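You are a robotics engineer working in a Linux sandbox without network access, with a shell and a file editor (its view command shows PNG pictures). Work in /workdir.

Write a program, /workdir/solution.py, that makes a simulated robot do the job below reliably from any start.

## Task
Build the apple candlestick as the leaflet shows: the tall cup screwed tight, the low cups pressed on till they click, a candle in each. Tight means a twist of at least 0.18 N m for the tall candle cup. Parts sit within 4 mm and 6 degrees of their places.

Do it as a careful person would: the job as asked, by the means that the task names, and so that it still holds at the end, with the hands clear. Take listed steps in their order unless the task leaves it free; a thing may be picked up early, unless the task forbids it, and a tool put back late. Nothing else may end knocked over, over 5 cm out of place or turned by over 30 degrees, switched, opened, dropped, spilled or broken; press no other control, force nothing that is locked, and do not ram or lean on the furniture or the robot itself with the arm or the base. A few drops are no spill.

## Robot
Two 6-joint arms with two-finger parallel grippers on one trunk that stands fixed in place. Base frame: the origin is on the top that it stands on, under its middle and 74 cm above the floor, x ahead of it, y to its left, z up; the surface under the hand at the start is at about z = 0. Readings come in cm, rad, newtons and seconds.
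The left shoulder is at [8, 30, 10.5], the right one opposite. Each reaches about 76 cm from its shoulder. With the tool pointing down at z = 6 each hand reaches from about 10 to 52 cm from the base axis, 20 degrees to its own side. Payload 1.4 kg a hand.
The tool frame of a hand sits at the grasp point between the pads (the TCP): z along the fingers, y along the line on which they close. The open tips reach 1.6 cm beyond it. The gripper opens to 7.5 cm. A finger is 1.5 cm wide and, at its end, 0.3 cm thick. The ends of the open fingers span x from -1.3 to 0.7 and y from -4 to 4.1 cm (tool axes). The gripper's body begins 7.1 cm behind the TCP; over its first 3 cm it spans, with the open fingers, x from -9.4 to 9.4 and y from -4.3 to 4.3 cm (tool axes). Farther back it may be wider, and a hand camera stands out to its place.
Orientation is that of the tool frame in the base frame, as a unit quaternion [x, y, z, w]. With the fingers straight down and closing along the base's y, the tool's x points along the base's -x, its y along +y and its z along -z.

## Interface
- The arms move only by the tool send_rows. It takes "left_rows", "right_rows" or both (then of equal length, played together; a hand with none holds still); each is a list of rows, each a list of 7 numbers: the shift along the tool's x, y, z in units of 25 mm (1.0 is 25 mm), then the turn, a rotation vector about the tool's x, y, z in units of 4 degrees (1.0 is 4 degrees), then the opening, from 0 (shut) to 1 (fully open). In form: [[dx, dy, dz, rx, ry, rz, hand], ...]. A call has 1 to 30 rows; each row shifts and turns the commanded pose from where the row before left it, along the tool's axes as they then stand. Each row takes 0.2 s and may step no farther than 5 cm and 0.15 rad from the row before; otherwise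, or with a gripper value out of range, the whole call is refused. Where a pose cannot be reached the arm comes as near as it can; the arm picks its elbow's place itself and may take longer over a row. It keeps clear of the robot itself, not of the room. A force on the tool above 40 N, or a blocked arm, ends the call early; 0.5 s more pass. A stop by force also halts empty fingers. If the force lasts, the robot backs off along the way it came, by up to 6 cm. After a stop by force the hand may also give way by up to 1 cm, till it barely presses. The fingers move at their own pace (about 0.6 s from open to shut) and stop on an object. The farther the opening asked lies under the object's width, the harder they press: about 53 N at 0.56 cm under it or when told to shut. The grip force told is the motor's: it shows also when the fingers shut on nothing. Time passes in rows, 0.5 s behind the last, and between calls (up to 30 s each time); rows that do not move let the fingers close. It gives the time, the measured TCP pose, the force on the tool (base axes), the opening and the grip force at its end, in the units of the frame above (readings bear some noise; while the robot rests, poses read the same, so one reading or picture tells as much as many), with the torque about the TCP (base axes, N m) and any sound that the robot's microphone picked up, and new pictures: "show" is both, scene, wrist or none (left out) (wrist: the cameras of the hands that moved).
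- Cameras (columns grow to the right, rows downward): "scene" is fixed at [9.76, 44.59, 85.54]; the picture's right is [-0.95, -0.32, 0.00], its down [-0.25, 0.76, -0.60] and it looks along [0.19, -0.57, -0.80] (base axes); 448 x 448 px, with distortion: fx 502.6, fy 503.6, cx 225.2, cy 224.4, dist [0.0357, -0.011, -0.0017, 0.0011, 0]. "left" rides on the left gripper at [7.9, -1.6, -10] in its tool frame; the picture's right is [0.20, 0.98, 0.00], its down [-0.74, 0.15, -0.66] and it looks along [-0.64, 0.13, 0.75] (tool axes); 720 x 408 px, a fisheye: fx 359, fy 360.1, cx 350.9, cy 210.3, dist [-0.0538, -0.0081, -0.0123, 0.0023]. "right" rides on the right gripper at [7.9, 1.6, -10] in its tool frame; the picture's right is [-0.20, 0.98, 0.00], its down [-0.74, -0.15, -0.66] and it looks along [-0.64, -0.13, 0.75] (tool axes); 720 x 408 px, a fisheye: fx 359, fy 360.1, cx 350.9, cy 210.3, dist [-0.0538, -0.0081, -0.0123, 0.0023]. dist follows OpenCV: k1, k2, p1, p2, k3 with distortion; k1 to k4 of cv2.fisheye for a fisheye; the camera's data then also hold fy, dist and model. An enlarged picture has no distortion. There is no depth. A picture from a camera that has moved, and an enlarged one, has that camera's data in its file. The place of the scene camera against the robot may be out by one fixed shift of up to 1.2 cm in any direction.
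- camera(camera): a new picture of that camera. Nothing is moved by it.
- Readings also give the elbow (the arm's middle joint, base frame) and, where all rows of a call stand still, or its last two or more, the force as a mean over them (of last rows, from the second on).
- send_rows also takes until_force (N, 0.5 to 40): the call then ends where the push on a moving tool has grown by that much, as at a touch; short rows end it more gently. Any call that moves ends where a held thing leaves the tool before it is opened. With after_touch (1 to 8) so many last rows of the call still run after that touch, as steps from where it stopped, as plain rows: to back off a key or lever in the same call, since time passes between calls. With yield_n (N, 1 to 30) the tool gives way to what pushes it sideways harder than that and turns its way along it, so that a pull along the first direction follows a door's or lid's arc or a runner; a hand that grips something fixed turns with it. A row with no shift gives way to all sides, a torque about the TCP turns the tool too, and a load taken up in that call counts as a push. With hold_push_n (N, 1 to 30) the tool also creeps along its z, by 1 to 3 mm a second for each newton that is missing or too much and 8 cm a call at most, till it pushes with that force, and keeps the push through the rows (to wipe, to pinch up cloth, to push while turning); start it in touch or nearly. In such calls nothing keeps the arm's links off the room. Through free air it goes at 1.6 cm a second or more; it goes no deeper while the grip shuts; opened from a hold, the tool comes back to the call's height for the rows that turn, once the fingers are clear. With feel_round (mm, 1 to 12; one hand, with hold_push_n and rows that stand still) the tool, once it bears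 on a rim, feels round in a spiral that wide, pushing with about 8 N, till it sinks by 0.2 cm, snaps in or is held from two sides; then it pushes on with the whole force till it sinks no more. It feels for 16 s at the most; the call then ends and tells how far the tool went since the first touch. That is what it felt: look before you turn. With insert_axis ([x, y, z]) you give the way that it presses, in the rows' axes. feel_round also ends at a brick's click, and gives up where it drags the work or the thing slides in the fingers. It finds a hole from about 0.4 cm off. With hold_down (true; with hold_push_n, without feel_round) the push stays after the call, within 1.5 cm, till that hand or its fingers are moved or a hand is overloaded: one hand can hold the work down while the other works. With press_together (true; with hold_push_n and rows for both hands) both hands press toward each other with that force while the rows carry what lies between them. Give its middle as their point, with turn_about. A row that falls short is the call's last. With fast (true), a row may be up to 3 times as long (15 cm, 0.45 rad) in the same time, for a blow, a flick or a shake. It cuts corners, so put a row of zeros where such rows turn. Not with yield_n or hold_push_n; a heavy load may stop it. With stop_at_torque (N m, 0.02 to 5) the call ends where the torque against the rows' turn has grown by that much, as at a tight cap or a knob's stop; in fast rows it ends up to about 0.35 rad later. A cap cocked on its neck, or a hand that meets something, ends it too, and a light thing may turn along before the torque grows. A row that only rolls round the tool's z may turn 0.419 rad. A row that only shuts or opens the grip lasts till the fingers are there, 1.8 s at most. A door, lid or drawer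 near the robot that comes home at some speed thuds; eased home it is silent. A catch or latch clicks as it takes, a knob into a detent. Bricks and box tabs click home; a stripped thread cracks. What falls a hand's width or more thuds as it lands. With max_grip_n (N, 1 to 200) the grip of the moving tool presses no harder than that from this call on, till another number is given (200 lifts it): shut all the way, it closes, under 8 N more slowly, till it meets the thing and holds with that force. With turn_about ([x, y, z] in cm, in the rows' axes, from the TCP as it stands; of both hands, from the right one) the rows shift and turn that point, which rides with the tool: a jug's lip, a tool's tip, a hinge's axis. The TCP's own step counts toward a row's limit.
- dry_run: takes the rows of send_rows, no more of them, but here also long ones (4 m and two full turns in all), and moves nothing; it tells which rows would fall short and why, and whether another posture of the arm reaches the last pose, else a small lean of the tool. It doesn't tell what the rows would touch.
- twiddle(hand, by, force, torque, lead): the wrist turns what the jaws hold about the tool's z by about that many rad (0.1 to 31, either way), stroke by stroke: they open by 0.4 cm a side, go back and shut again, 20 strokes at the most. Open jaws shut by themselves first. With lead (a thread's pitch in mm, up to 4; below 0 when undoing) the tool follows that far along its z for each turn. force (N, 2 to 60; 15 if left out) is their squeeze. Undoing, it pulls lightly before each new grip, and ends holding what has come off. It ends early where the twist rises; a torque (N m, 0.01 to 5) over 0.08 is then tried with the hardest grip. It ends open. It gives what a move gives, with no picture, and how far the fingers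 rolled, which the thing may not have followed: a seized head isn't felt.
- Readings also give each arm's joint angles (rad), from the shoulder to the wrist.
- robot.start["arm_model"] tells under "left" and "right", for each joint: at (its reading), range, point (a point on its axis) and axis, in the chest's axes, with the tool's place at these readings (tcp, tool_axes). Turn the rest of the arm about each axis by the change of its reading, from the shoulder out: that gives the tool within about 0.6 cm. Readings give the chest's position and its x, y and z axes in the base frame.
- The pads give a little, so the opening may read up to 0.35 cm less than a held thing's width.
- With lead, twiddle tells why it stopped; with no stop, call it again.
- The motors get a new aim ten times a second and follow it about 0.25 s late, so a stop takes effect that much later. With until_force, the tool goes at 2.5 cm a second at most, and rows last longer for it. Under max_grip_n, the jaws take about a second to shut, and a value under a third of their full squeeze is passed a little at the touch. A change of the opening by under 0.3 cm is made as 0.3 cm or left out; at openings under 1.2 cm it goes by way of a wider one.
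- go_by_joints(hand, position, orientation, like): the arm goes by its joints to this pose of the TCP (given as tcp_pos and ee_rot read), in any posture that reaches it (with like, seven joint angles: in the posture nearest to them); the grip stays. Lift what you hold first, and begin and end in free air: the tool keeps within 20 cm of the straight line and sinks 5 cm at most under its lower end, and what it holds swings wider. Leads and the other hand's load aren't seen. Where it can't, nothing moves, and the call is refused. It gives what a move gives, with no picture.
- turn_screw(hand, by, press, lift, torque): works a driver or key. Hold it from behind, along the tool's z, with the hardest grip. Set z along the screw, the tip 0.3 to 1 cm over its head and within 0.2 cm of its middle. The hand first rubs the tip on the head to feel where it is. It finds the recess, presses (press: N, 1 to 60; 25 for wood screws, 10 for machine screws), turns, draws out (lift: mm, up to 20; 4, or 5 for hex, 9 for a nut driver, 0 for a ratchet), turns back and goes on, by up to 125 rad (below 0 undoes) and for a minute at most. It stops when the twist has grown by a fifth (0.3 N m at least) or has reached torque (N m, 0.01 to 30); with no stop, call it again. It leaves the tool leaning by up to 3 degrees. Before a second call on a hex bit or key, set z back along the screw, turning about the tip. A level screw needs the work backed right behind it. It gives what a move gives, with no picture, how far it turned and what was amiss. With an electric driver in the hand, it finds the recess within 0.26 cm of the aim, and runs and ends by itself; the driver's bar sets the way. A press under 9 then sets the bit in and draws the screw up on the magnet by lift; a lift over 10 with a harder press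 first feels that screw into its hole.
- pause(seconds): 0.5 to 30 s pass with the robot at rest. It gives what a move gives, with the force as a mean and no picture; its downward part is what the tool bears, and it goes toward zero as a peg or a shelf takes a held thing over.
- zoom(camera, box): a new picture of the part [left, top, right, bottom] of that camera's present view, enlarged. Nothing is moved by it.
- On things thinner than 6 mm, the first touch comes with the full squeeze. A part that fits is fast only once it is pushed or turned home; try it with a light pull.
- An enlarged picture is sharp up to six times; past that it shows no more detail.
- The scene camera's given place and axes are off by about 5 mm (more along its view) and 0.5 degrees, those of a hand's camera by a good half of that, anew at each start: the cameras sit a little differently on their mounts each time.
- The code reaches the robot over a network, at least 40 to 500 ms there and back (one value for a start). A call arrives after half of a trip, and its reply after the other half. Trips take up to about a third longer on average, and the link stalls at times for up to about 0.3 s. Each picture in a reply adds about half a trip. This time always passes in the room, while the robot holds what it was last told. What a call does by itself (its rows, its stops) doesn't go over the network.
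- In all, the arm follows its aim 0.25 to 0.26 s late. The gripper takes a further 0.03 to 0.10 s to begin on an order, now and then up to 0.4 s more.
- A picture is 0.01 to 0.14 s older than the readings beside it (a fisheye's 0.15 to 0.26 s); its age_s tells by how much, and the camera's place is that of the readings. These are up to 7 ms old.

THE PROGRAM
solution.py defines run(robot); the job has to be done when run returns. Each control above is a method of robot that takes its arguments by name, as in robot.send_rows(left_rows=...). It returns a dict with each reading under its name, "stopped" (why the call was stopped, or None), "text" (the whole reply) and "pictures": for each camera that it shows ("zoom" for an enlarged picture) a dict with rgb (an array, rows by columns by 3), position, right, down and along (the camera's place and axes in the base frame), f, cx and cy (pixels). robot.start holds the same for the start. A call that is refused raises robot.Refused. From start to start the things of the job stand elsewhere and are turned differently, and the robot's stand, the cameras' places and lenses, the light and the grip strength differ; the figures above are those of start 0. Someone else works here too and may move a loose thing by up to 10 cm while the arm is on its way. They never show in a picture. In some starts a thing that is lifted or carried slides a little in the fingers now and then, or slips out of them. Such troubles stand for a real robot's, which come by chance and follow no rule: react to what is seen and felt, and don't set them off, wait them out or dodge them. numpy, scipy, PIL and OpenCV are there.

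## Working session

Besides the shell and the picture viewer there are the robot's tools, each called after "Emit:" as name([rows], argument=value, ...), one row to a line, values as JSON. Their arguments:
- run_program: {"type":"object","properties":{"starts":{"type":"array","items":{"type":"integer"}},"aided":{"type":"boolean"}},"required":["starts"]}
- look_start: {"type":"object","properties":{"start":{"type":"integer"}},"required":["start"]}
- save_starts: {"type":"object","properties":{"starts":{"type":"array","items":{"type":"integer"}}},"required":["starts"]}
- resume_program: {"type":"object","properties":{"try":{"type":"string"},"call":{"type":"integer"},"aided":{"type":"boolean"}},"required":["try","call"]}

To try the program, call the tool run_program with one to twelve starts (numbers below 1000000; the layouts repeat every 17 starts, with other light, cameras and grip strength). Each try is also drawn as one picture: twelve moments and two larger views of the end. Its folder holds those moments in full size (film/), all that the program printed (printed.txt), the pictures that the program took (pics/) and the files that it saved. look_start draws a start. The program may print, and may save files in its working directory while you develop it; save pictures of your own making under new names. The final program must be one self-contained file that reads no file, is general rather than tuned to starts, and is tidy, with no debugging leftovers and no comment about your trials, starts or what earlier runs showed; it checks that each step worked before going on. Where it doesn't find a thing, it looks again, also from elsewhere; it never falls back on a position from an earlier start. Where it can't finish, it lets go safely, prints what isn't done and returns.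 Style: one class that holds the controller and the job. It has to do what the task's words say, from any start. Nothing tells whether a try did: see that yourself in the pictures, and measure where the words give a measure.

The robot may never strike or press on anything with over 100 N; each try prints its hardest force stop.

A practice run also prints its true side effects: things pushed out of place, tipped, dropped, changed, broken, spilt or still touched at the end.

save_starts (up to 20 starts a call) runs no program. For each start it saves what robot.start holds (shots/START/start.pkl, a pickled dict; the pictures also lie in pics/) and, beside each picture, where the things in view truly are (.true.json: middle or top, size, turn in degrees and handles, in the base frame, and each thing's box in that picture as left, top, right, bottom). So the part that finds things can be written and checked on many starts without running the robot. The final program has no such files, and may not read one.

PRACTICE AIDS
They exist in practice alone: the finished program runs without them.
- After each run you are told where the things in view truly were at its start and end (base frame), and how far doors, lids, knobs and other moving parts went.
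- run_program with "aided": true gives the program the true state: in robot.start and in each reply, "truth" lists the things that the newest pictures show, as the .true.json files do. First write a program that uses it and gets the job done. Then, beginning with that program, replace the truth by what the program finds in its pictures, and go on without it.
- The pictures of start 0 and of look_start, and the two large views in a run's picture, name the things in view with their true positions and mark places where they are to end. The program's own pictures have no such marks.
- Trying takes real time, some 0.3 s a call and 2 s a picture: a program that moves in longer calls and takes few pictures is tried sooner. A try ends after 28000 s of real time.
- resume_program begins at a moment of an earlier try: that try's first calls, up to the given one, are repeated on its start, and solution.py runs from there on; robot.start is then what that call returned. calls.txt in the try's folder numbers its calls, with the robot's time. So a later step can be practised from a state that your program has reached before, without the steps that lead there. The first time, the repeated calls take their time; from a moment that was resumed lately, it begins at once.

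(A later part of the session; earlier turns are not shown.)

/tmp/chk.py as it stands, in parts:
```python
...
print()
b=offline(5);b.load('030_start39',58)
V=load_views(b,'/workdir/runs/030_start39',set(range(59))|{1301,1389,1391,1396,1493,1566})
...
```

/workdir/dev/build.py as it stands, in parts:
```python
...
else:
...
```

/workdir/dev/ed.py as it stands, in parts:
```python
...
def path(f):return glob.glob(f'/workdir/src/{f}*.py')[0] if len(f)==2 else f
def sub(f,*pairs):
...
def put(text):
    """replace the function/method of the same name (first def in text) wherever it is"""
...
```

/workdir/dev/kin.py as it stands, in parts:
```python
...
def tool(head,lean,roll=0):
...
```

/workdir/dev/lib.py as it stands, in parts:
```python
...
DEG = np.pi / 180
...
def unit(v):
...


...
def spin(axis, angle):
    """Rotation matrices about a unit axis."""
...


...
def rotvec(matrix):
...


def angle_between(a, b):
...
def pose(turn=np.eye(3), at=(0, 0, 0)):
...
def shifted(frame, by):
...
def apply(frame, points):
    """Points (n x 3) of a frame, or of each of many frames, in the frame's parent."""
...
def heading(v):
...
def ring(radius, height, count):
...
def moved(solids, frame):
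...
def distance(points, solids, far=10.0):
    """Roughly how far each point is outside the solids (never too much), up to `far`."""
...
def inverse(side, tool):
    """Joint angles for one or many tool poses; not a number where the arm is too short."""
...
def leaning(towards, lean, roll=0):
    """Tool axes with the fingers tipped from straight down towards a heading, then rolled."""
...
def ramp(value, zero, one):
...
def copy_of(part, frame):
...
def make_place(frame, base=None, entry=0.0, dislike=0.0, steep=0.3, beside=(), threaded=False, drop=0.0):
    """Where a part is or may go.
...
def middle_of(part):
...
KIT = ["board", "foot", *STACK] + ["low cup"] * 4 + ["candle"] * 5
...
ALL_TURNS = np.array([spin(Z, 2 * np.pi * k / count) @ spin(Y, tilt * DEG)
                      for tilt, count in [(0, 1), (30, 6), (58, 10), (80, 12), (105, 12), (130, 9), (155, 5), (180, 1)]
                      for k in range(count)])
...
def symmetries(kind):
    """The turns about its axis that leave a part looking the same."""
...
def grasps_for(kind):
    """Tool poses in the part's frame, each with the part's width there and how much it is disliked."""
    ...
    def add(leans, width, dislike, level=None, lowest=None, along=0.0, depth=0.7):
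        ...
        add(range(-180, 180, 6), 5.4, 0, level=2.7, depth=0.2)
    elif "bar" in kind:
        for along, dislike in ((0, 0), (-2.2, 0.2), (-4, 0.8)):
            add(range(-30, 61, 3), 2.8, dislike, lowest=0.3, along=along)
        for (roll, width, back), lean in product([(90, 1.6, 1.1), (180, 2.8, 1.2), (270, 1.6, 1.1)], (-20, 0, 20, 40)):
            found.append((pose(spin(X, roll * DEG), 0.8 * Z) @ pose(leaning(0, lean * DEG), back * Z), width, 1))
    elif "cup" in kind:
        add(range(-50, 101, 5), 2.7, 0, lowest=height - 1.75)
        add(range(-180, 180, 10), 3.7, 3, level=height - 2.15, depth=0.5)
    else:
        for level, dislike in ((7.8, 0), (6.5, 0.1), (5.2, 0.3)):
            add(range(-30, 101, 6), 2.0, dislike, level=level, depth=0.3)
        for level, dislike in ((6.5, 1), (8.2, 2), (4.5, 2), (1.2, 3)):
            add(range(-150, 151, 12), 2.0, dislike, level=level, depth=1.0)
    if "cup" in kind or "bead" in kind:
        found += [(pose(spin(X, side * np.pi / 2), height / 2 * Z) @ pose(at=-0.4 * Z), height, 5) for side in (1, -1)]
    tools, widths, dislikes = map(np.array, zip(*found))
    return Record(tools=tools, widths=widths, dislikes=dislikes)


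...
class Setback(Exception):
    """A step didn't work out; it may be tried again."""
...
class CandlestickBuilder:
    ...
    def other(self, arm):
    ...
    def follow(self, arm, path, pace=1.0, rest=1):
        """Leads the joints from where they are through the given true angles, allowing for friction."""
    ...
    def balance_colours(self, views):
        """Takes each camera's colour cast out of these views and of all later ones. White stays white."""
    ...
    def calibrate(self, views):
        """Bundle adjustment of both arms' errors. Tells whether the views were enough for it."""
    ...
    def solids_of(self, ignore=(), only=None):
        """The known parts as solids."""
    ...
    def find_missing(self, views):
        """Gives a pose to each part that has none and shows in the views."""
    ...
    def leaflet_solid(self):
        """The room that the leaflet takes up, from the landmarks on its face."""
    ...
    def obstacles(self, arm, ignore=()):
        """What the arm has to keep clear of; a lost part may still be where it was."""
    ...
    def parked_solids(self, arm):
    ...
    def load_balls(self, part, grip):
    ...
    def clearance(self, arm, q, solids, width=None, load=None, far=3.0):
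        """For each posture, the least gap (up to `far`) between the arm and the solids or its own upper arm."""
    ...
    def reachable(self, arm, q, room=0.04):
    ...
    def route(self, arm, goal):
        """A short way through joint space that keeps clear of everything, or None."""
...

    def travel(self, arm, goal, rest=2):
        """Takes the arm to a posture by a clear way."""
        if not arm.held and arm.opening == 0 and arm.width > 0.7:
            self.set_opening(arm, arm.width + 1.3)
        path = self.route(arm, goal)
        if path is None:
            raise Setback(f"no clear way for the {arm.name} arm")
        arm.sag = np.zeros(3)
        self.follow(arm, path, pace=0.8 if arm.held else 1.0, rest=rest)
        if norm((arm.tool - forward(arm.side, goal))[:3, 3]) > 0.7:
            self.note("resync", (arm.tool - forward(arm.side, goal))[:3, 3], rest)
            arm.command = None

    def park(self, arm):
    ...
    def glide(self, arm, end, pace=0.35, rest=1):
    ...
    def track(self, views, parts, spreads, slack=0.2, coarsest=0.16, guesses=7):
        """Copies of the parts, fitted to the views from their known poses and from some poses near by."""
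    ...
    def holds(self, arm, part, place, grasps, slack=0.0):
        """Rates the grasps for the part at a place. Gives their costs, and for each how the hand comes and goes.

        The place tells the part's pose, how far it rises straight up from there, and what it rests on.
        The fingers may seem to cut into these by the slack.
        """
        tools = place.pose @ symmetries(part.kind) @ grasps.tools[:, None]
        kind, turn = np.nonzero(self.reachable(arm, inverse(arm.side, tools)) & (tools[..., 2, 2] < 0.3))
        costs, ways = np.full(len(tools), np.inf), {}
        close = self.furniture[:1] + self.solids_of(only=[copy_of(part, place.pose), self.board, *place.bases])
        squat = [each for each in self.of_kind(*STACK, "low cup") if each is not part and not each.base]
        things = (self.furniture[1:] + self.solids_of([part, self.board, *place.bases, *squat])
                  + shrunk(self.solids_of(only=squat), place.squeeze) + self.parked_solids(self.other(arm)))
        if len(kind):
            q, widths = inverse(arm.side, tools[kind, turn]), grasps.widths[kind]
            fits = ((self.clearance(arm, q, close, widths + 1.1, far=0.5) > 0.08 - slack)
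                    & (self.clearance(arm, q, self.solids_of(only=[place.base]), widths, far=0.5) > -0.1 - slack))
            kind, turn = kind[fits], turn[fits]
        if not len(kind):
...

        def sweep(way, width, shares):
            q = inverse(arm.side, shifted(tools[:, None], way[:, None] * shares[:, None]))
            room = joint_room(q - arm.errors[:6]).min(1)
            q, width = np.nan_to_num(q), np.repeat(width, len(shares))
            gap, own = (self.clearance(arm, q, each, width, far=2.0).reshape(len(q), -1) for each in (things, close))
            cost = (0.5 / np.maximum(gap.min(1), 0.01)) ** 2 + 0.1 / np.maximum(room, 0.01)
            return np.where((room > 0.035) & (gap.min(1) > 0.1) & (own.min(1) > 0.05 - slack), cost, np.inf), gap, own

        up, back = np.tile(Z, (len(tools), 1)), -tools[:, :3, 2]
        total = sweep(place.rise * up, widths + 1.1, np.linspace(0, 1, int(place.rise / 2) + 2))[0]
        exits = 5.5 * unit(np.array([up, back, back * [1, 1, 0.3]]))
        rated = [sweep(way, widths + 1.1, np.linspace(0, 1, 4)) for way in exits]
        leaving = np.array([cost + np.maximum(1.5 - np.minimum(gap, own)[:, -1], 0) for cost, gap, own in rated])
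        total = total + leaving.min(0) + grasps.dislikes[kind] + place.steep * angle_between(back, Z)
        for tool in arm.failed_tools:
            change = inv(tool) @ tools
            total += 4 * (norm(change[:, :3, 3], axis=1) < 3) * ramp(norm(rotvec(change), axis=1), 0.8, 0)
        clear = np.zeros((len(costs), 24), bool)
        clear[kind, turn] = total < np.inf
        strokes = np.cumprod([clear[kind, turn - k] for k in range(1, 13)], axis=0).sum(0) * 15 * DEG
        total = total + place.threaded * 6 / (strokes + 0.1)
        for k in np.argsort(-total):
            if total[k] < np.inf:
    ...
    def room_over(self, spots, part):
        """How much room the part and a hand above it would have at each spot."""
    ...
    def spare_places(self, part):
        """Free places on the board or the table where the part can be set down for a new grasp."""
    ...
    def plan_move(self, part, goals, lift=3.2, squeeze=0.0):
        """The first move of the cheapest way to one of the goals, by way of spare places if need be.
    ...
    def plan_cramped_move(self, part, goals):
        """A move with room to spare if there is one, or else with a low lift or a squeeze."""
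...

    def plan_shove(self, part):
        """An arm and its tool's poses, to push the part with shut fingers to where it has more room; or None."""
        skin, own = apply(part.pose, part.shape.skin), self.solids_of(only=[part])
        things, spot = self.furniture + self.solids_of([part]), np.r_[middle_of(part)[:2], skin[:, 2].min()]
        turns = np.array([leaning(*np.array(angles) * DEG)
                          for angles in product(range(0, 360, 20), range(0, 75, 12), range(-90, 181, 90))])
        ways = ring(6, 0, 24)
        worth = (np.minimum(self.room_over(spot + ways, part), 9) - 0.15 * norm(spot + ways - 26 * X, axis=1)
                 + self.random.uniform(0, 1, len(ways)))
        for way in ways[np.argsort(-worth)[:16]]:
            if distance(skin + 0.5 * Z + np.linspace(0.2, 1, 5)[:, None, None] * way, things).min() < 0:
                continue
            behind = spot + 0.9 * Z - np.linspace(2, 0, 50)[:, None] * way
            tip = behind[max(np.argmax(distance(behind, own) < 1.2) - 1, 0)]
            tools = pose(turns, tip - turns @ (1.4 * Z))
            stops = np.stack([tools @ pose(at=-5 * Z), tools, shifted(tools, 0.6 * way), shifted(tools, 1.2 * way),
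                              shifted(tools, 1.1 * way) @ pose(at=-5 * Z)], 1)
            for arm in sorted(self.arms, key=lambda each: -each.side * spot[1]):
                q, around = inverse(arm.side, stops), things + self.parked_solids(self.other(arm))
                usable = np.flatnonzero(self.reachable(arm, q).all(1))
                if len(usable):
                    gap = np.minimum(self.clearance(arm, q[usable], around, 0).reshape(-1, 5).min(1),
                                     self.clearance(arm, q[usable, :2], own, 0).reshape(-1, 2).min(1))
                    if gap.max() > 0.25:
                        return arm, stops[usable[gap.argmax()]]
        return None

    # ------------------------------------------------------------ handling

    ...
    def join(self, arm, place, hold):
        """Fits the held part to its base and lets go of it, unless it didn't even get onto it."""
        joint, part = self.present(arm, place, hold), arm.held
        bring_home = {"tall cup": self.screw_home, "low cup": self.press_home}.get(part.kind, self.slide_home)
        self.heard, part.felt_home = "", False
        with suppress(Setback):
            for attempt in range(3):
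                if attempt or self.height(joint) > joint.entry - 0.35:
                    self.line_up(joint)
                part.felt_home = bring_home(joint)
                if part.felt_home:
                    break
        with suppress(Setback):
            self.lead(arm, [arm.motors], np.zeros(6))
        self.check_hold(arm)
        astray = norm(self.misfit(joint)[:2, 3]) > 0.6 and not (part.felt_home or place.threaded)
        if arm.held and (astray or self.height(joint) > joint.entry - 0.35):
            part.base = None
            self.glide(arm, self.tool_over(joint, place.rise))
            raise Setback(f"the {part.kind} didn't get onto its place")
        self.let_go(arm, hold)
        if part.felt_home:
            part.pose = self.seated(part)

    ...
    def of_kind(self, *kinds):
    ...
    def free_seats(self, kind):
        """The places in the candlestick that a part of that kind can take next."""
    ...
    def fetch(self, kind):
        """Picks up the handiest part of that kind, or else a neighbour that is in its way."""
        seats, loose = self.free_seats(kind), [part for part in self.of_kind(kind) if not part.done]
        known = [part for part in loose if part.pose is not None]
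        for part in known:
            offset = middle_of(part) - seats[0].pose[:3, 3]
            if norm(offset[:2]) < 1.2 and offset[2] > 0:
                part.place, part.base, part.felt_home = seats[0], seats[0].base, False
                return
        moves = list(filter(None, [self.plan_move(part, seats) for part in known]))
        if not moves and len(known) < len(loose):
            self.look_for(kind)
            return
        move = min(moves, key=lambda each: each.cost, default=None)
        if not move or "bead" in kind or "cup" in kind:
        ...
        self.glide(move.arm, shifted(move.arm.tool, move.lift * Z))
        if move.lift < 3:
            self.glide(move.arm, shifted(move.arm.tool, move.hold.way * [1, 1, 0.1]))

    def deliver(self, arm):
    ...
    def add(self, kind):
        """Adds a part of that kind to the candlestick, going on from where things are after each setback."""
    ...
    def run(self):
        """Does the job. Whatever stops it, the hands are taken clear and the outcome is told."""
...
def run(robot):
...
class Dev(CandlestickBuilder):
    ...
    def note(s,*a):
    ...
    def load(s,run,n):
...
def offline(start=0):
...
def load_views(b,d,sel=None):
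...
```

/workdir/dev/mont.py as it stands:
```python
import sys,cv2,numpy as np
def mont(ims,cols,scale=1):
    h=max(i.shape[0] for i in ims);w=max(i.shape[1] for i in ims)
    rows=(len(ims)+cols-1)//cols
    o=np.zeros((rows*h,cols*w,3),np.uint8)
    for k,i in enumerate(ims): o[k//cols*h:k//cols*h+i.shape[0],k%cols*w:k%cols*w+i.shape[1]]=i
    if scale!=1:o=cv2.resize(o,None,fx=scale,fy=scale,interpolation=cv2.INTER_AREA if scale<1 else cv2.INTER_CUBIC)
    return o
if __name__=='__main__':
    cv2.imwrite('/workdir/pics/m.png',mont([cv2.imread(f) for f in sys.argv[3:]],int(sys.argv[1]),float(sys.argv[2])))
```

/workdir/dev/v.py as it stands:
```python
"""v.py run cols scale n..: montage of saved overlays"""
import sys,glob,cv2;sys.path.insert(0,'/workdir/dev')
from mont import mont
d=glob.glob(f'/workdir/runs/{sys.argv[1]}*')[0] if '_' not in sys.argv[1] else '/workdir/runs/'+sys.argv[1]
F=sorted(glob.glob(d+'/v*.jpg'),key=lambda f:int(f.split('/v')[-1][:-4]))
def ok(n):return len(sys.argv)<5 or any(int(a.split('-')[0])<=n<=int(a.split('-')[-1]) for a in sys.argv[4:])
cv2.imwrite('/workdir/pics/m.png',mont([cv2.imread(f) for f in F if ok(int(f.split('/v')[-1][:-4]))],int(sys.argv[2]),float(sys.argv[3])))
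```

```bash
cd /workdir && export OMP_NUM_THREADS=1 OPENBLAS_NUM_THREADS=1; cat dev/mc.py; cat > /tmp/c4.py <<'EOF'
import sys;sys.path.insert(0,'/workdir/dev')
from lib import *
b=offline(6);b.load('030_start40',291);b.note=lambda *a:0
V=load_views(b,'/workdir/runs/030_start40',set(range(285,502)))
for n,v in V.items():
    o=''
    for p in b.of_kind('long bar','short bar'):
        s,=b.track([v],[p],[[.4,.4,.1,.005,.005,.15]],slack=.01,coarsest=.3,guesses=3)
        if s.counts.sum()>60 and s.score>.3:o+=f' {p.kind} {s.score:.2f} {(s.pose-p.pose)[:2,3]} {rotvec(inv(p.pose)@s.pose)[2]/DEG:.1f}'
    if o:print(n,v.hand[0],o)
EOF
python3 /tmp/c4.py
```

```text
from lib import *
import glob,re
rng=np.random.default_rng(int(sys.argv[1]));S=[]
for d in ['025_start22','025_start24','025_start27','025_start30','025_start28','027_start37']:
    for l in open(f'/workdir/runs/{d}/log.txt'):
        m=re.match(r'\[(\d+) .*SAVED (.*)',l)
        if m and m[2]!='end':S.append((d,int(m[1]),m[2]))
for it in range(int(sys.argv[2])):
    d,n,kind=S[rng.integers(len(S))];b=offline(4);b.robot.n=0;b.list_lookouts=lambda a:0;b.load(d,n)
    for p in b.parts:
        if p.place:p.place.squeeze=0
    p=[p for p in b.of_kind(kind) if not p.done][0];things=b.furniture[1:]+b.solids_of([p,b.board])
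    while True:
        tilt={'tall cup':[52,76,0,180],'low cup':[50,105,105,0,180],'candle':[90],'red bead':[102,0,180],'yellow bead':[102,0,180]}.get(kind)
        t=rng.choice(tilt or [0,0,90,180]);R=spin(Z,rng.uniform(0,6.28))@spin(Y if tilt else X,t*DEG)
        xy=b.foot.pose[:2,3]+[-2,-4]+rng.normal(0,[8,13])
        on=(abs(apply(inv(b.board.pose),[[*xy,0]])[0,:2])<[32,13]).all()
        p.pose=pose(R,[*(xy-(R@p.shape.middle)[:2]),b.level+1.2*on-(p.shape.corners@R[2]).min()])
        g=distance(apply(p.pose,p.shape.skin),things).min()
        if g>0.05 and distance(apply(p.pose,p.shape.skin),b.solids_of(only=[b.board])).min()>-0.15:break
    t0=time.time();seats=b.free_seats(kind)
    how='plan' if (mv:=b.plan_cramped_move(p,seats)) else 'room' if (mv:=b.make_room(p)) else 'NONE'
    if how=='room':
        for o in b.of_kind(*KIT[2:]):
            if o is not p and not o.done and o.pose is not None and distance(middle_of(o)[None],b.solids_of(only=[p]),20.)[0]<11.5:o.pose=None
        if not b.plan_cramped_move(p,seats):how='NONE2'
    print(how,kind,t,middle_of(p)[:2].round(),'rel',(middle_of(p)-b.foot.pose[:3,3])[:2].round(),f'gap {g:.1f} cost {mv.cost if mv else 0:.0f} {time.time()-t0:.0f}s',flush=True)
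    if how.startswith('NONE'):pickle.dump((d,n,kind,p.pose),open(f'mc_{sys.argv[1]}_{it}.pkl','wb'))
288 r  long bar 0.60 [ 0.13 -0.06] -0.7 short bar 0.52 [ 0.15 -0.05] -0.4
291 r  long bar 0.34 [ 0.21 -0.03] -0.6 short bar 0.59 [ 0.14 -0.12] 0.4
312 r  long bar 0.46 [ 0.18 -0.12] -0.8
356 l  long bar 0.58 [0.05 0.1 ] -0.0 short bar 0.55 [ 0.2  -0.06] -0.9
359 l  long bar 0.76 [-0.2  -0.08] -0.8
362 l  long bar 0.51 [-0.24  0.05] -1.0 short bar 0.55 [-0.19 -0.01] -0.2
395 l  short bar 0.72 [ 0.29 -0.26] 4.0
437 r  long bar 0.46 [0.38 0.41] 8.1
465 r  long bar 0.48 [ 0.18 -0.63] 8.3
471 r  long bar 0.46 [ 0.6  -0.46] 7.7 short bar 0.36 [ 0.68 -0.37] 3.4
497 l  short bar 0.50 [ 0.55 -0.45] 3.1
500 l  long bar 0.56 [-0.06 -0.09] 8.6 short bar 0.43 [ 0.23 -0.16] 3.6
501 r  short bar 0.38 [-0.06  0.1 ] -0.8
```

```bash
cd /workdir && export OMP_NUM_THREADS=1 OPENBLAS_NUM_THREADS=1; n=$(ls runs/030_start39/s*.pkl | sed -E 's/.*\/s([0-9]+).pkl/\1/' | sort -n | head -1); sed -i "s/'030_start39',58/'030_start39',$n/" /tmp/chk.py; python3 /tmp/chk.py 2>&1 | cut -c1-300 | tail -n +2; sed -n '372,388p' runs/030_start40/calls.txt | cut -c1-150; python3 dev/v.py 030_start40 3 0.5 374 376 381
```

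```text
gains [1.   1.   0.99]
gains [0.88 1.   1.03]
board:0.19 board:0.16 board:0.05
[False, False, False, False, False, False, False, False, False, False, False, False, False, False, False, False]
1301 0.53 [-0.48  0.03 -0.23]
1389 0.62 [-0.09  0.1  -0.04]
1391 0.78 [ 0.08 -0.04  0.02]
1396 0.67 [ 0.08 -0.02  0.05]
1493 0.74 [-0.42  0.1  -0.44]
1566 0.77 [-0.35 -0.28 -0.29]
372 1191.5 s send_rows
373 1195.2 s send_rows
374 1195.4 s zoom
375 1199.7 s send_rows
376 1200.0 s zoom
377 1203.8 s send_rows
378 1205.2 s send_rows
379 1207.7 s send_rows
380 1209.3 s send_rows
381 1209.6 s zoom
382 1215.2 s send_rows
383 1220.1 s send_rows
384 1221.0 s go_by_joints
385 1224.0 s send_rows
386 1225.6 s send_rows
387 1228.2 s send_rows
388 1229.6 s send_rows
```

```bash
cd /workdir && export OMP_NUM_THREADS=1 OPENBLAS_NUM_THREADS=1; cat > dev/sv.py <<'EOF'
"""sv.py run.. : redo calibration, balance and search on a run's survey"""
import sys;sys.path.insert(0,'/workdir/dev')
from lib import *
for d in sys.argv[1:]:
    b=offline(5);V=load_views(b,'/workdir/runs/'+d,set(range(59)));sv=[V[n] for n in sorted(V)]
    b.note=lambda *a:print(' '.join(f'{k[:3]}:{s:.2f}'.replace('0.','.') for k,_,s in a[1]),end=' | ') if a[0]=='search' else print(a[1],end='') if a[0]=='gains' else 0
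    print(d,b.calibrate(sv));b.balance_colours(sv);b.furniture+=b.leaflet_solid();b.find_missing(sv);print('missing',[q.kind for q in b.parts if q.pose is None])
EOF
python3 dev/sv.py 030_start39 030_start63 > /tmp/a.txt & python3 dev/sv.py 028_start43 025_start24 > /tmp/b.txt; wait; cat /tmp/a.txt /tmp/b.txt
```

```text
030_start39 True
[1.   1.   0.99][0.9  1.   1.03]boa:.64 boa:.47 boa:.46 | foo:.60 foo:.61 foo:.60 | can:.64 can:.54 can:.59 can:.66 can:.59 can:.08 can:.34 | red:.69 red:.63 red:.08 | low:.60 tal:.58 low:.56 tal:.58 low:.59 yel:.76 yel:.73 yel:.72 | lon:.57 lon:.04 lon:.36 | sho:.54 sho:.08 sho:.43 | missing ['low cup']
030_start63 True
[1.   1.   1.01][0.93 1.   1.05]boa:.75 boa:.34 boa:.58 | foo:.64 foo:.63 foo:.66 | can:.61 can:.60 can:.67 can:.65 can:.59 can:.10 can:.17 | red:.64 red:.63 red:.63 | low:.61 low:.59 tal:.55 low:.57 yel:.86 low:.61 yel:.80 low:.49 | lon:.56 | sho:.50 sho:.09 sho:.43 | missing []
028_start43 True
[1. 1. 1.][1.04 1.   0.98]boa:.64 boa:.53 boa:.42 | foo:.64 foo:.64 foo:.21 | can:.54 can:.57 can:.62 can:.60 can:.57 can:.15 can:.07 | red:.70 red:.56 red:.54 | low:.56 low:.57 low:.56 yel:.73 low:.52 yel:.74 tal:.53 yel:.71 | lon:.57 lon:.02 lon:.35 | sho:.54 sho:.40 | missing []
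025_start24 True
[0.98 1.   1.  ][0.95 1.   1.  ]boa:.75 boa:.43 boa:.51 | foo:.64 foo:.61 foo:.17 | can:.65 can:.58 can:.58 can:.68 can:.59 can:.00 can:.00 | red:.66 red:.59 red:.55 | low:.60 low:.61 low:.50 yel:.70 yel:.70 yel:.70 low:.60 tal:.56 | lon:.49 lon:.03 lon:.01 | sho:.52 sho:.09 sho:.01 | missing []
```

View /workdir/pics/m.png

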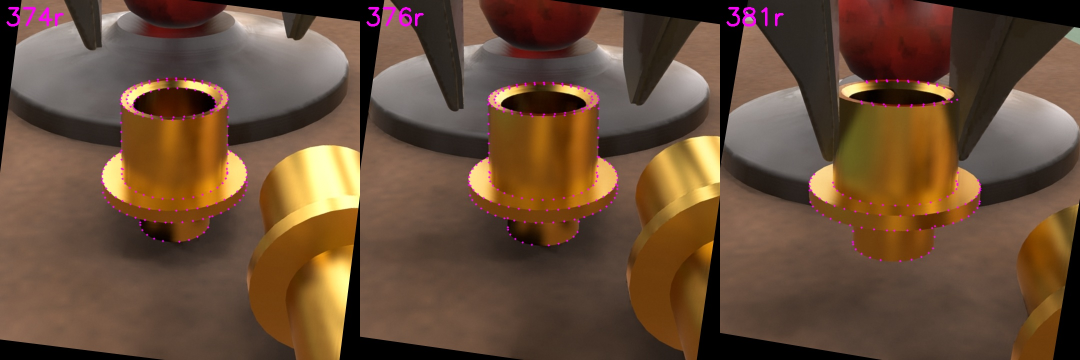

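```bash
cd /workdir && export OMP_NUM_THREADS=1 OPENBLAS_NUM_THREADS=1; cat > /tmp/t3.py <<'EOF'
import sys,re;sys.path.insert(0,'dev')
from ed import *
sub('60','''    def travel(self, arm, goal, rest=2):''','''    def back_out(self, arm):
        """If the hand or its load is close to something, moves it slowly and straight to where it has more room."""
        solids, load = self.obstacles(arm), self.load_balls(arm.held, arm.grip)
        gap = self.clearance(arm, arm.q, solids, load=load)[0]
        if gap < 1.0:
            tools = shifted(arm.tool, ALL_TURNS[:, None, :, 2] * np.linspace(0.8, 4, 5)[:, None])
            q = inverse(arm.side, tools)
            gaps = self.clearance(arm, np.nan_to_num(q), solids, load=load).reshape(len(q), -1)
            gain = (gaps.mean(1) - gap) * (self.reachable(arm, q) & (gaps > gap - 0.05)).all(1)
            self.note("back out", gap, gain.max(), ALL_TURNS[gain.argmax(), :, 2])
            if gain.max() > 0.3:
                with suppress(Setback):
                    self.glide(arm, tools[gain.argmax(), -1], rest=0)

    def travel(self, arm, goal, rest=2):''','''        path = self.route(arm, goal)
        if path is None:
            raise Setback(f"no clear way for the {arm.name} arm")
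        arm.sag = np.zeros(3)
''','''        arm.sag = np.zeros(3)
        self.back_out(arm)
        path = self.route(arm, goal)
        if path is None:
            raise Setback(f"no clear way for the {arm.name} arm")
''')
sub('60','''                with suppress(Setback):
                    self.glide(arm, tools[gain.argmax(), -1], rest=0)
''','''                self.follow(arm, q[gain.argmax()], pace=0.35, rest=0)
''')
sub('80','''        if move.lift < 3:
            self.glide(move.arm, shifted(move.arm.tool, move.hold.way * [1, 1, 0.1]))
''','')
EOF
python3 /tmp/t3.py; python3 dev/build.py lib
cat > /tmp/c5.py <<'EOF'
import sys;sys.path.insert(0,'/workdir/dev')
from lib import *
b=offline(0);b.load('030_start51',255)
V=load_views(b,'/workdir/runs/030_start51',set(range(600,611)));v=V[max(V)]
for p,(k,f) in zip(b.parts,v.parts):assert p.kind==k;p.pose=f
p=b.of_kind('tall cup')[0];print(middle_of(p),p.pose[:3,2],b.foot.pose[:3,3],[h.pose[:2,3] for h in b.of_kind('holder')])
skin,own=apply(p.pose,p.shape.skin),b.solids_of(only=[p]);things=b.furniture+b.solids_of([p])
print('gap0',distance(skin,things).min())
for way in ring(1,0,24):print(round(heading(way)/DEG),np.array([distance(skin+.5*Z+t*way,things).min() for t in(1,2,3,4,5,6)]),end=';')
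pickle.dump([q.pose for q in b.parts],open('/workdir/dev/w51.pkl','wb'))
EOF
python3 /tmp/c5.py; python3 dev/v.py 030_start51 4 0.5 300-303 600-604
```

```text
[ 36.21 -11.25   2.9 ] [ 0.77 -0.63 -0.1 ] [36.76 -3.61  1.  ] [array([ 36.64, -28.67]), array([ 36.94, -17.67]), array([ 36.75, -23.21]), array([ 42.56, -25.82]), array([ 42.91, -20.56])]
gap0 0.0171456501142202
7 [0.26 0.32 0.28 0.32 0.39 0.52];23 [ 0.02 -0.02 -0.15 -0.08 -0.01  0.06];38 [-0.06 -0.29 -0.41 -0.46 -0.48 -0.44];52 [-0.17 -0.43 -0.56 -0.62 -0.72 -0.76];68 [-0.25 -0.53 -0.69 -0.73 -1.16 -1.6 ];82 [-0.27 -0.54 -0.71 -0.71 -0.97 -1.37];98 [-0.27 -0.53 -0.7  -0.7  -0.96 -1.03];112 [-0.25 -0.52 -0.69 -0.68 -0.71 -0.93];128 [-0.16 -0.41 -0.6  -0.67 -0.66 -0.65];142 [-0.1  -0.27 -0.39 -0.46 -0.48 -0.44];158 [-0.03 -0.11 -0.16 -0.14 -0.1   0.29];172 [0.18 0.24 0.4  0.47 0.46 0.45];-172 [0.44 0.5  0.49 0.48 0.47 0.46];-158 [0.51 0.5  0.49 0.48 0.48 0.47];-142 [0.51 0.5  0.5  0.49 0.49 0.48];-128 [0.51 0.51 0.43 0.49 0.4  0.26];-112 [ 0.52  0.4  -0.3  -0.35 -0.83 -0.87];-98 [ 0.52  0.27 -0.3  -0.49 -0.76 -0.74];-83 [ 0.52  0.38 -0.3  -0.32 -0.37 -0.83];-68 [ 0.52  0.53  0.24 -0.32 -0.32 -0.32];-53 [0.53 0.53 0.54 0.27 0.16 0.47];-38 [0.53 0.54 0.55 0.56 0.57 0.58];-22 [0.53 0.54 0.55 0.56 0.57 0.58];-8 [0.48 0.48 0.53 0.56 0.57 0.58];
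```

View /workdir/pics/m.png

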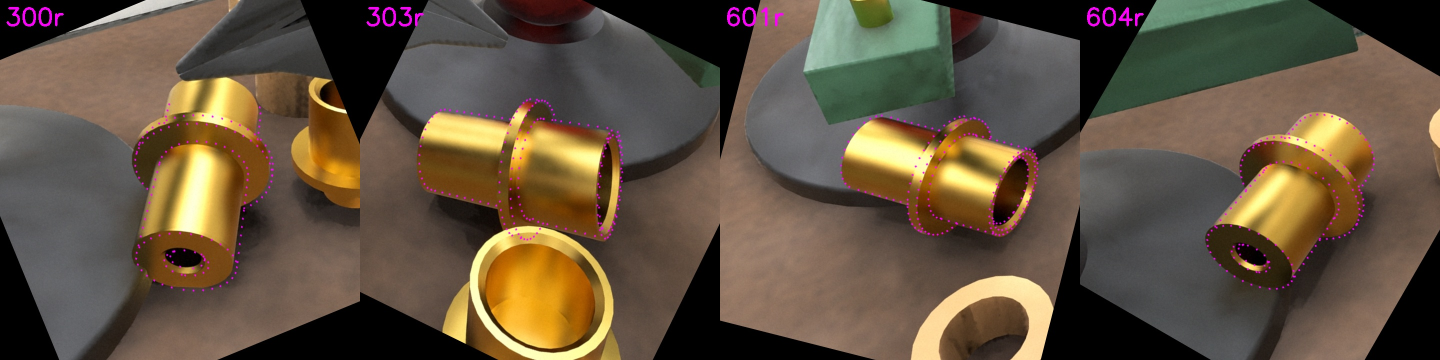

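```bash
cd /workdir && export OMP_NUM_THREADS=1 OPENBLAS_NUM_THREADS=1; cat > /tmp/t4.py <<'EOF'
import sys,re;sys.path.insert(0,'dev')
from ed import *
sub('35','''        add(range(-180, 180, 10), 3.7, 3, level=height - 2.15, depth=0.5)
''','''        add(range(-180, 180, 10), 3.7, 3, level=height - 2.15, depth=0.5)
        if kind == "tall cup":
            add(range(90, 271, 10), 2.4, 4, level=1.3, depth=1.0)
''')
put('''
    def plan_shove(self, part):
        """An arm and its tool's poses, to push the part with shut fingers to where it has more room; or None."""
        skin, own = apply(part.pose, part.shape.skin), self.solids_of(only=[part])
        things, spot = self.furniture + self.solids_of([part]), np.r_[middle_of(part)[:2], skin[:, 2].min()]
        turns = np.array([leaning(*np.array(angles) * DEG)
                          for angles in product(range(0, 360, 15), range(0, 85, 12), range(0, 360, 45))])
        ways = np.vstack([ring(6, 0, 24), ring(3, 0, 24)])
        worth = (np.minimum(self.room_over(spot + ways, part), 9) - 0.15 * norm(spot + ways - 26 * X, axis=1)
                 + self.random.uniform(0, 1, len(ways)))
        for way, height in product(ways[np.argsort(-worth)], (0.9, 0.6 * np.ptp(skin[:, 2]))):
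            if distance(skin + 0.5 * Z + np.linspace(0.2, 1, 5)[:, None, None] * way, things).min() < 0:
                continue
            behind = spot + height * Z - np.linspace(12, 0, 50)[:, None] * unit(way)
            tip = behind[max(np.argmax(distance(behind, own) < 1.2) - 1, 0)]
            tools, stroke = pose(turns, tip - turns @ (1.4 * Z)), way + 1.2 * unit(way)
            stops = np.stack([tools @ pose(at=-5 * Z), tools, shifted(tools, stroke / 2), shifted(tools, stroke),
                              shifted(tools, 0.9 * stroke) @ pose(at=-5 * Z)], 1)
            for arm in sorted(self.arms, key=lambda each: -each.side * spot[1]):
                q, around = inverse(arm.side, stops), things + self.parked_solids(self.other(arm))
                usable = np.flatnonzero(self.reachable(arm, q).all(1))
                if len(usable):
                    gap = np.minimum(self.clearance(arm, q[usable], around, 0, far=1.0).reshape(-1, 5).min(1),
                                     self.clearance(arm, q[usable, :2], own, 0, far=1.0).reshape(-1, 2).min(1))
                    if gap.max() > 0.25:
                        return arm, stops[usable[gap.argmax()]]
        return None
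''')
EOF
python3 /tmp/t4.py; python3 dev/build.py lib
cat > /tmp/c5.py <<'EOF'
import sys;sys.path.insert(0,'/workdir/dev')
from lib import *
b=offline(0);b.load('030_start51',255)
V=load_views(b,'/workdir/runs/030_start51',{344,347,503,533,610})
for n in sorted(V)[-4:]:
    v=V[n]
    for p,(k,f) in zip(b.parts,v.parts):assert p.kind==k;p.pose=f
    p=b.of_kind('tall cup')[0];print(n,middle_of(p),p.pose[:3,2]);t=time.time()
    m=b.plan_cramped_move(p,b.free_seats('tall cup'));print(' move',m and (m.cost,m.hold.width,m.lift,m.hold.tool[:3,2]),time.time()-t);t=time.time()
    s=b.plan_shove(p);print(' shove',s and (s[0].name,s[1][1][:3,3],s[1][3][:3,3]-s[1][1][:3,3],s[1][1][:3,2]),time.time()-t)
EOF
python3 /tmp/c5.py
```

```text
347 [ 32.68 -11.03   2.82] [ 0.72 -0.65  0.24]
 move None 2.472963809967041
 shove ('right', array([34.03, -8.78,  4.  ]), array([-5.71, -4.38,  0.  ]), array([ 0.84, -0.22, -0.5 ])) 1.5155494213104248
503 [ 32.67 -10.85   2.8 ] [ 0.72 -0.65  0.23]
 move None 2.575810432434082
 shove ('right', array([34.03, -8.6 ,  3.92]), array([-5.71, -4.38,  0.  ]), array([ 0.84, -0.22, -0.5 ])) 0.481677770614624
533 [ 36.33 -11.52   2.69] [ 0.77 -0.64 -0.09]
 move None 2.4206161499023438
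 shove ('right', array([32.17, -9.75,  3.77]), array([ 5.71, -4.38,  0.  ]), array([ 0.75,  0.43, -0.5 ])) 2.9880177974700928
610 [ 36.21 -11.25   2.9 ] [ 0.77 -0.63 -0.1 ]
 move None 2.493039608001709
 shove ('right', array([ 31.41, -10.06,   3.88]), array([ 3.88, -1.61,  0.  ]), array([ 0.84,  0.22, -0.5 ])) 5.75811505317688
```

```bash
cd /workdir/dev && export OMP_NUM_THREADS=1 OPENBLAS_NUM_THREADS=1; cat > mc2.py <<'EOF'
from lib import *
import glob,re
rng=np.random.default_rng(int(sys.argv[1]));S=[];T=time.time()
for d in ['030_start63','030_start65','030_start53','030_start50','030_start45','028_start42']:
    for l in open(f'/workdir/runs/{d}/log.txt'):
        m=re.match(r'\[(\d+) .*SAVED (.*)',l)
        if m and m[2] not in('end','red bead','long bar'):S.append((d,int(m[1]),m[2]))
while time.time()-T<int(sys.argv[2]):
    d,n,kind=S[rng.integers(len(S))];b=offline(4);b.robot.n=0;b.list_lookouts=lambda a:0;b.load(d,n)
    p=[p for p in b.of_kind(kind) if not p.done][0];things=b.furniture[1:]+b.solids_of([p,b.board])
    while True:
        tilt={'tall cup':[52,76,76,0,180],'low cup':[50,105,105,0,180],'candle':[90],'red bead':[102,0,180],'yellow bead':[102,0,180]}.get(kind)
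        t=rng.choice(tilt or [0,0,90,180]);R=spin(Z,rng.uniform(0,6.28))@spin(Y if tilt else X,t*DEG)
        xy=b.foot.pose[:2,3]+[-2,-2]+rng.normal(0,[6,10])
        on=(abs(apply(inv(b.board.pose),[[*xy,0]])[0,:2])<[32,13]).all()
        p.pose=pose(R,[*(xy-(R@p.shape.middle)[:2]),b.level+1.2*on-(p.shape.corners@R[2]).min()])
        g=distance(apply(p.pose,p.shape.skin),things).min()
        if g>0.05 and distance(apply(p.pose,p.shape.skin),b.solids_of(only=[b.board])).min()>-0.15:break
    t0=time.time();seats=b.free_seats(kind);how='';rel=(middle_of(p)-b.foot.pose[:3,3])[:2].round()
    for _ in range(8):
        if b.plan_cramped_move(p,seats):how+='P';break
        near=[o for o in b.of_kind(*KIT[2:]) if o is not p and not o.done and o.pose is not None and distance(middle_of(o)[None],b.solids_of(only=[p]),20.)[0]<11.5]
        if near:
            for o in near:o.pose=None
            how+='r';continue
        s=b.plan_shove(p)
        if not s:how+='X';break
        w=(s[1][3]-s[1][1])[:3,3];p.pose=shifted(p.pose,w-1.2*unit(w));how+='s'
    print(how,kind,t,'rel',rel,f'{time.time()-t0:.0f}s',flush=True)
EOF
python3 mc2.py 1 400 > /tmp/m1.txt 2>&1 & python3 mc2.py 2 400 > /tmp/m2.txt 2>&1; wait; cat /tmp/m1.txt /tmp/m2.txt | cut -d' ' -f1 | sort | uniq -c; cat /tmp/m1.txt /tmp/m2.txt | grep -vE "^r?P"
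```

```text
     50 P
      2 rP
      3 rsP
      1 rssrsP
      1 rssrssss
      1 rsssrsss
      1 rssssssr
      1 rsssssss
      2 sP
      1 sssssssr
sssssssr short bar 90 rel [-3. 19.] 145s
rsssssss short bar 90 rel [  4. -25.] 97s
sP candle 90 rel [-9. -0.] 7s
rssrsP low cup 50 rel [ 3. -9.] 18s
rsP low cup 50 rel [-1. -9.] 8s
sP low cup 105 rel [-1.  9.] 4s
rssrssss candle 90 rel [ 7. -9.] 50s
rsP low cup 105 rel [ -3. -12.] 8s
rsP candle 90 rel [-6. -7.] 14s
rssssssr short bar 90 rel [6. 9.] 91s
rsssrsss short bar 90 rel [-5. 12.] 160s
```

```bash
cd /workdir/dev && export OMP_NUM_THREADS=1 OPENBLAS_NUM_THREADS=1; cat /tmp/m1.txt /tmp/m2.txt | grep bar; cat > /tmp/c6.py <<'EOF'
import sys;sys.path.insert(0,'/workdir/dev')
from lib import *
b=offline(4);b.robot.n=0;b.list_lookouts=lambda a:0;kind=sys.argv[1]+' bar';b.load('028_start42',{'short bar':225,'long bar':119}[kind])
p=b.of_kind(kind)[0];seats=b.free_seats(kind);print(kind,'spares',len(b.spare_places(p)),{tuple(s.pose[:2,3].round(-0)) for s in b.spare_places(p) if s.pose[2,2]>.99})
for t in(90,147):
  for yaw in(0,90,135,180,270):
    R=spin(Z,yaw*DEG)@spin(X,t*DEG);p.pose=pose(R,[30,16,b.level+1.2-(p.shape.corners@R[2]).min()])
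    if kind=='long bar':b.of_kind('short bar')[0].pose=None;b.of_kind('yellow bead')[0].pose=None
    m=b.plan_move(p,seats);n=[np.isfinite(b.holds(a,p,make_place(p.pose),grasps_for(kind))[0]).sum() for a in b.arms]
    print(t,yaw,n,m and (round(m.cost),m.hold.width,m.place.pose[:3,2],m.place.pose[:2,3]))
EOF
python3 /tmp/c6.py short > /tmp/a.txt & python3 /tmp/c6.py long > /tmp/b.txt; wait; cat /tmp/a.txt /tmp/b.txt | sed 's/np.float64//g; s/np.int64//g'
```

```text
sssssssr short bar 90 rel [-3. 19.] 145s
P short bar 0 rel [-0. 10.] 0s
rsssssss short bar 90 rel [  4. -25.] 97s
P short bar 0 rel [-10.   3.] 0s
P short bar 0 rel [-10.  10.] 4s
rssssssr short bar 90 rel [6. 9.] 91s
rsssrsss short bar 90 rel [-5. 12.] 160s
short bar spares 60 {((26.0), (38.0)), ((40.0), (40.0)), ((32.0), (18.0))}
90 0 [(4), (2)] None
90 90 [(5), (1)] None
90 135 [(2), (0)] None
90 180 [(4), (2)] None
90 270 [(5), (1)] None
147 0 [(0), (0)] None
147 90 [(0), (0)] None
147 135 [(0), (0)] None
147 180 [(0), (0)] None
147 270 [(1), (1)] None
long bar spares 40 {((26.0), (41.0)), ((40.0), (41.0))}
90 0 [(4), (2)] None
90 90 [(5), (1)] None
90 135 [(3), (0)] None
90 180 [(4), (2)] None
90 270 [(5), (1)] None
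147 0 [(0), (0)] None
147 90 [(0), (0)] None
147 135 [(0), (0)] None
147 180 [(0), (0)] None
147 270 [(1), (1)] None
```

```bash
cd /workdir/dev && export OMP_NUM_THREADS=1 OPENBLAS_NUM_THREADS=1; cat > /tmp/c7.py <<'EOF'
import sys;sys.path.insert(0,'/workdir/dev')
from lib import *
b=offline(4);b.robot.n=0;b.list_lookouts=lambda a:0;kind='short bar';b.load('028_start42',225)
p=b.of_kind(kind)[0];g=grasps_for(kind);a=b.arms[0]
R=spin(Z,90*DEG)@spin(X,90*DEG);p.pose=pose(R,[30,16,b.level+1.2-(p.shape.corners@R[2]).min()])
ok=lambda pl:np.flatnonzero(np.isfinite(b.holds(a,p,pl,g)[0]))
print(len(g.tools),'src',ok(make_place(p.pose)))
for pl in b.spare_places(p)[:24]:
    o=ok(pl);print(pl.pose[:3,3],pl.pose[:3,2],(o<93).sum(),o[o>=93])
EOF
python3 /tmp/c7.py
```

```text
105 src [ 94  95  96 101 102]
[32.5  18.5   0.68] [0. 0. 1.] 75 []
[32.5  18.5   0.68] [0. 0. 1.] 78 []
[32.5  18.5   0.68] [0. 0. 1.] 84 []
[32.5  18.5   0.68] [0. 0. 1.] 64 []
[32.5  19.3   2.58] [ 0.   -0.64  0.77] 0 []
[31.93 19.07  2.58] [ 0.45 -0.45  0.77] 0 []
[31.7  18.5   2.58] [ 0.64 -0.    0.77] 0 []
[31.93 17.93  2.58] [0.45 0.45 0.77] 0 []
[32.5  17.7   2.58] [0.   0.64 0.77] 0 []
[33.07 17.93  2.58] [-0.45  0.45  0.77] 0 []
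[33.3  18.5   2.58] [-0.64  0.    0.77] 0 []
[33.07 19.07  2.58] [-0.45 -0.45  0.77] 0 []
[32.5  19.71  3.45] [ 0.   -0.97 -0.26] 0 [102 103 104]
[31.65 19.35  3.45] [ 0.68 -0.68 -0.26] 0 [ 93  94 102 103]
[31.29 18.5   3.45] [ 0.97 -0.   -0.26] 0 [ 94  95  96 101 102]
[31.65 17.65  3.45] [ 0.68  0.68 -0.26] 0 [94 95 96]
[32.5  17.29  3.45] [ 0.    0.97 -0.26] 0 [94 95 96]
[33.35 17.65  3.45] [-0.68  0.68 -0.26] 0 [ 93  94  95  96 101 102]
[33.71 18.5   3.45] [-0.97  0.   -0.26] 0 [ 93  94 102 103 104]
[33.35 19.35  3.45] [-0.68 -0.68 -0.26] 0 [102 103 104]
[31.25 18.5   2.08] [ 1. -0.  0.] 0 [ 95  96 101 102]
[31.62 17.62  2.08] [0.71 0.71 0.  ] 0 [95 96]
[32.5  17.25  2.08] [0. 1. 0.] 0 [94 95 96]
[33.38 17.62  2.08] [-0.71  0.71  0.  ] 0 [ 93  94  95 101 102]
```

```bash
cd /workdir/dev && export OMP_NUM_THREADS=1 OPENBLAS_NUM_THREADS=1; cat >> /tmp/c7.py <<'EOF'
print('DBG')
for pl in b.spare_places(p)[4:12]:
    tools=pl.pose@symmetries(kind)@g.tools[:,None];q=inverse(a.side,tools)
    k,t=np.nonzero(b.reachable(a,q));k,t=k[k>=93],t[k>=93];q=q[k,t];w=g.widths[k]+1.1
    print('DBG',pl.pose[:3,2],*[f'{kk}:{tools[kk,tt,2,2]:.1f}/{x:.1f}/{y:.1f}/{z:.1f}' for kk,tt,x,y,z in zip(k,t,b.clearance(a,q,b.furniture[:1]+b.solids_of(only=[b.board]),w),b.clearance(a,q,moved(p.shape.solids,pl.pose),w),b.clearance(a,q,b.furniture[1:]+b.solids_of([p,b.board]),w)) if tools[kk,tt,2,2]<0])
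EOF
python3 /tmp/c7.py | grep DBG | sed 's/0\./\./g'
```

```text
DBG
DBG [ .   -.64  .77] 101:-.6/.9/.4/3.0 102:-.6/.9/.4/3.0 103:-.6/.9/.4/3.0 104:-.5/1.0/.5/3.0
DBG [ .45 -.45  .77] 93:-.6/.9/.4/3.0 94:-.6/.9/.4/3.0 101:-.6/.9/.4/3.0 102:-.6/.9/.4/3.0 103:-.6/.9/.4/3.0 104:-.5/1.0/.4/2.4
DBG [ .64 -.    .77] 93:-.6/.9/.4/-.6 94:-.6/.9/.4/2.3 95:-.6/.9/.4/3.0 96:-.5/1.0/.4/2.2 101:-.6/.9/.4/2.6 102:-.6/.9/.4/3.0
DBG [.45 .45 .77] 93:-.6/.9/.4/-3.6 94:-.6/.9/.4/.1 95:-.6/.9/.4/1.6 96:-.5/1.0/.4/2.5
DBG [.   .64 .77] 95:-.6/.9/.4/-3.4 96:-.5/1.0/.4/.2Traceback (most recent call last):
  File "/tmp/c7.py", line 14, in <module>
    print('DBG',pl.pose[:3,2],*[f'{kk}:{tools[kk,tt,2,2]:.1f}/{x:.1f}/{y:.1f}/{z:.1f}' for kk,tt,x,y,z in zip(k,t,b.clearance(a,q,b.furniture[:1]+b.solids_of(only=[b.board]),w),b.clearance(a,q,moved(p.shape.solids,pl.pose),w),b.clearance(a,q,b.furniture[1:]+b.solids_of([p,b.board]),w)) if tools[kk,tt,2,2]<0])
                                                                                                                  ~~~~~~~~~~~^^^^^^^^^^^^^^^^^^^^^^^^^^^^^^^^^^^^^^^^^^^^^^^^^^^
  File "/workdir/dev/lib.py", line 1193, in clearance
    radii = np.r_[ARM_BALLS[:, 4], hand[0, :, 3]]
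                                   ~~~~^^^^^^^^^
IndexError: index 0 is out of bounds for axis 0 with size 0
```

```bash
cd /workdir && export OMP_NUM_THREADS=1 OPENBLAS_NUM_THREADS=1; cp dev/lib.py /tmp/oldlib.py; cat > /tmp/t5.py <<'EOF'
import sys,re;sys.path.insert(0,'dev')
from ed import *
sub('65','''        close = self.furniture[:1] + self.solids_of(only=[copy_of(part, place.pose), self.board, *place.bases])
''','''        under = self.furniture[:1] + self.solids_of(only=[self.board, *place.bases])
        close = under + moved(part.shape.solids, place.pose)
''','''        def sweep(way, width, shares):
''','''        def sweep(way, near, shares):
            """Costs of shifting each open hand along its way, and its gaps to other things and to the near ones."""
''','np.repeat(width, len(shares))','np.repeat(widths + 1.1, len(shares))','for each in (things, close))','for each in (things, near))',
'sweep(place.rise * up, widths + 1.1,','sweep(place.rise * up, under,','sweep(way, widths + 1.1,','sweep(way, close,',
'''        total = total + leaving.min(0) + grasps.dislikes[kind] + place.steep * angle_between(back, Z)
''','''        slant = ramp(abs(tools[:, 2, 1]), 0.4, 0.7)
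        total = total + leaving.min(0) + grasps.dislikes[kind] + place.steep * angle_between(back, Z) + 8 * slant
''')
EOF
python3 /tmp/t5.py; python3 dev/build.py lib
cat > /tmp/c8.py <<'EOF'
import sys;sys.path[:0]=['/workdir/dev','/tmp']
exec(f'from {sys.argv[1]} import *')
import glob,re
for d in sorted(glob.glob('/workdir/runs/028_*')+glob.glob('/workdir/runs/030_*')+['/workdir/runs/027_start37']):
    d=d.split('/')[-1];low=0
    for l in open(f'/workdir/runs/{d}/log.txt'):
        m=re.match(r'\[(\d+) .*SAVED (.*)',l)
        if not m or m[2] not in('red bead','yellow bead','tall cup','low cup'):continue
        low+=m[2]=='low cup'
        if low in(1,2):continue
        b=offline(4);b.robot.n=0;b.list_lookouts=lambda a:0;b.load(d,int(m[1]));b.setbacks=0
        M=[b.plan_move(p,b.free_seats(m[2])) for p in b.of_kind(m[2]) if not p.done and p.pose is not None]
        mv=min(filter(None,M),key=lambda x:x.cost,default=None)
        print(d[9:],m[2],mv and f'{mv.arm.name[0]} c{mv.cost:.0f} slant {np.arcsin(abs(mv.hold.tool[2,1]))/DEG:.0f} w{mv.hold.width} {"direct" if mv.place.base else "spare"}',flush=True)
EOF
timeout 560 python3 /tmp/c8.py oldlib > /tmp/a.txt & timeout 560 python3 /tmp/c8.py lib > /tmp/b.txt; wait; wc -l /tmp/a.txt /tmp/b.txt; diff -y -W 110 --suppress-common-lines /tmp/a.txt /tmp/b.txt
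```

```text
  83 /tmp/a.txt
  83 /tmp/b.txt
 166 total
37 tall cup r c4 slant 7 w2.7 direct		      |	37 tall cup r c4 slant 22 w2.7 direct
36 red bead l c7 slant 12 w5.4 direct		      |	36 red bead l c5 slant 21 w5.4 direct
38 yellow bead l c1 slant 7 w5.4 direct		      |	38 yellow bead r c1 slant 21 w5.4 direct
43 tall cup r c5 slant 6 w2.7 direct		      |	43 tall cup r c5 slant 20 w2.7 direct
48 tall cup r c13 slant 13 w2.7 spare		      |	48 tall cup l c9 slant 30 w2.7 direct
50 red bead l c11 slant 4 w5.4 spare		      |	50 red bead r c10 slant 20 w5.4 spare
53 low cup None					      |	53 low cup l c16 slant 39 w2.7 direct
```

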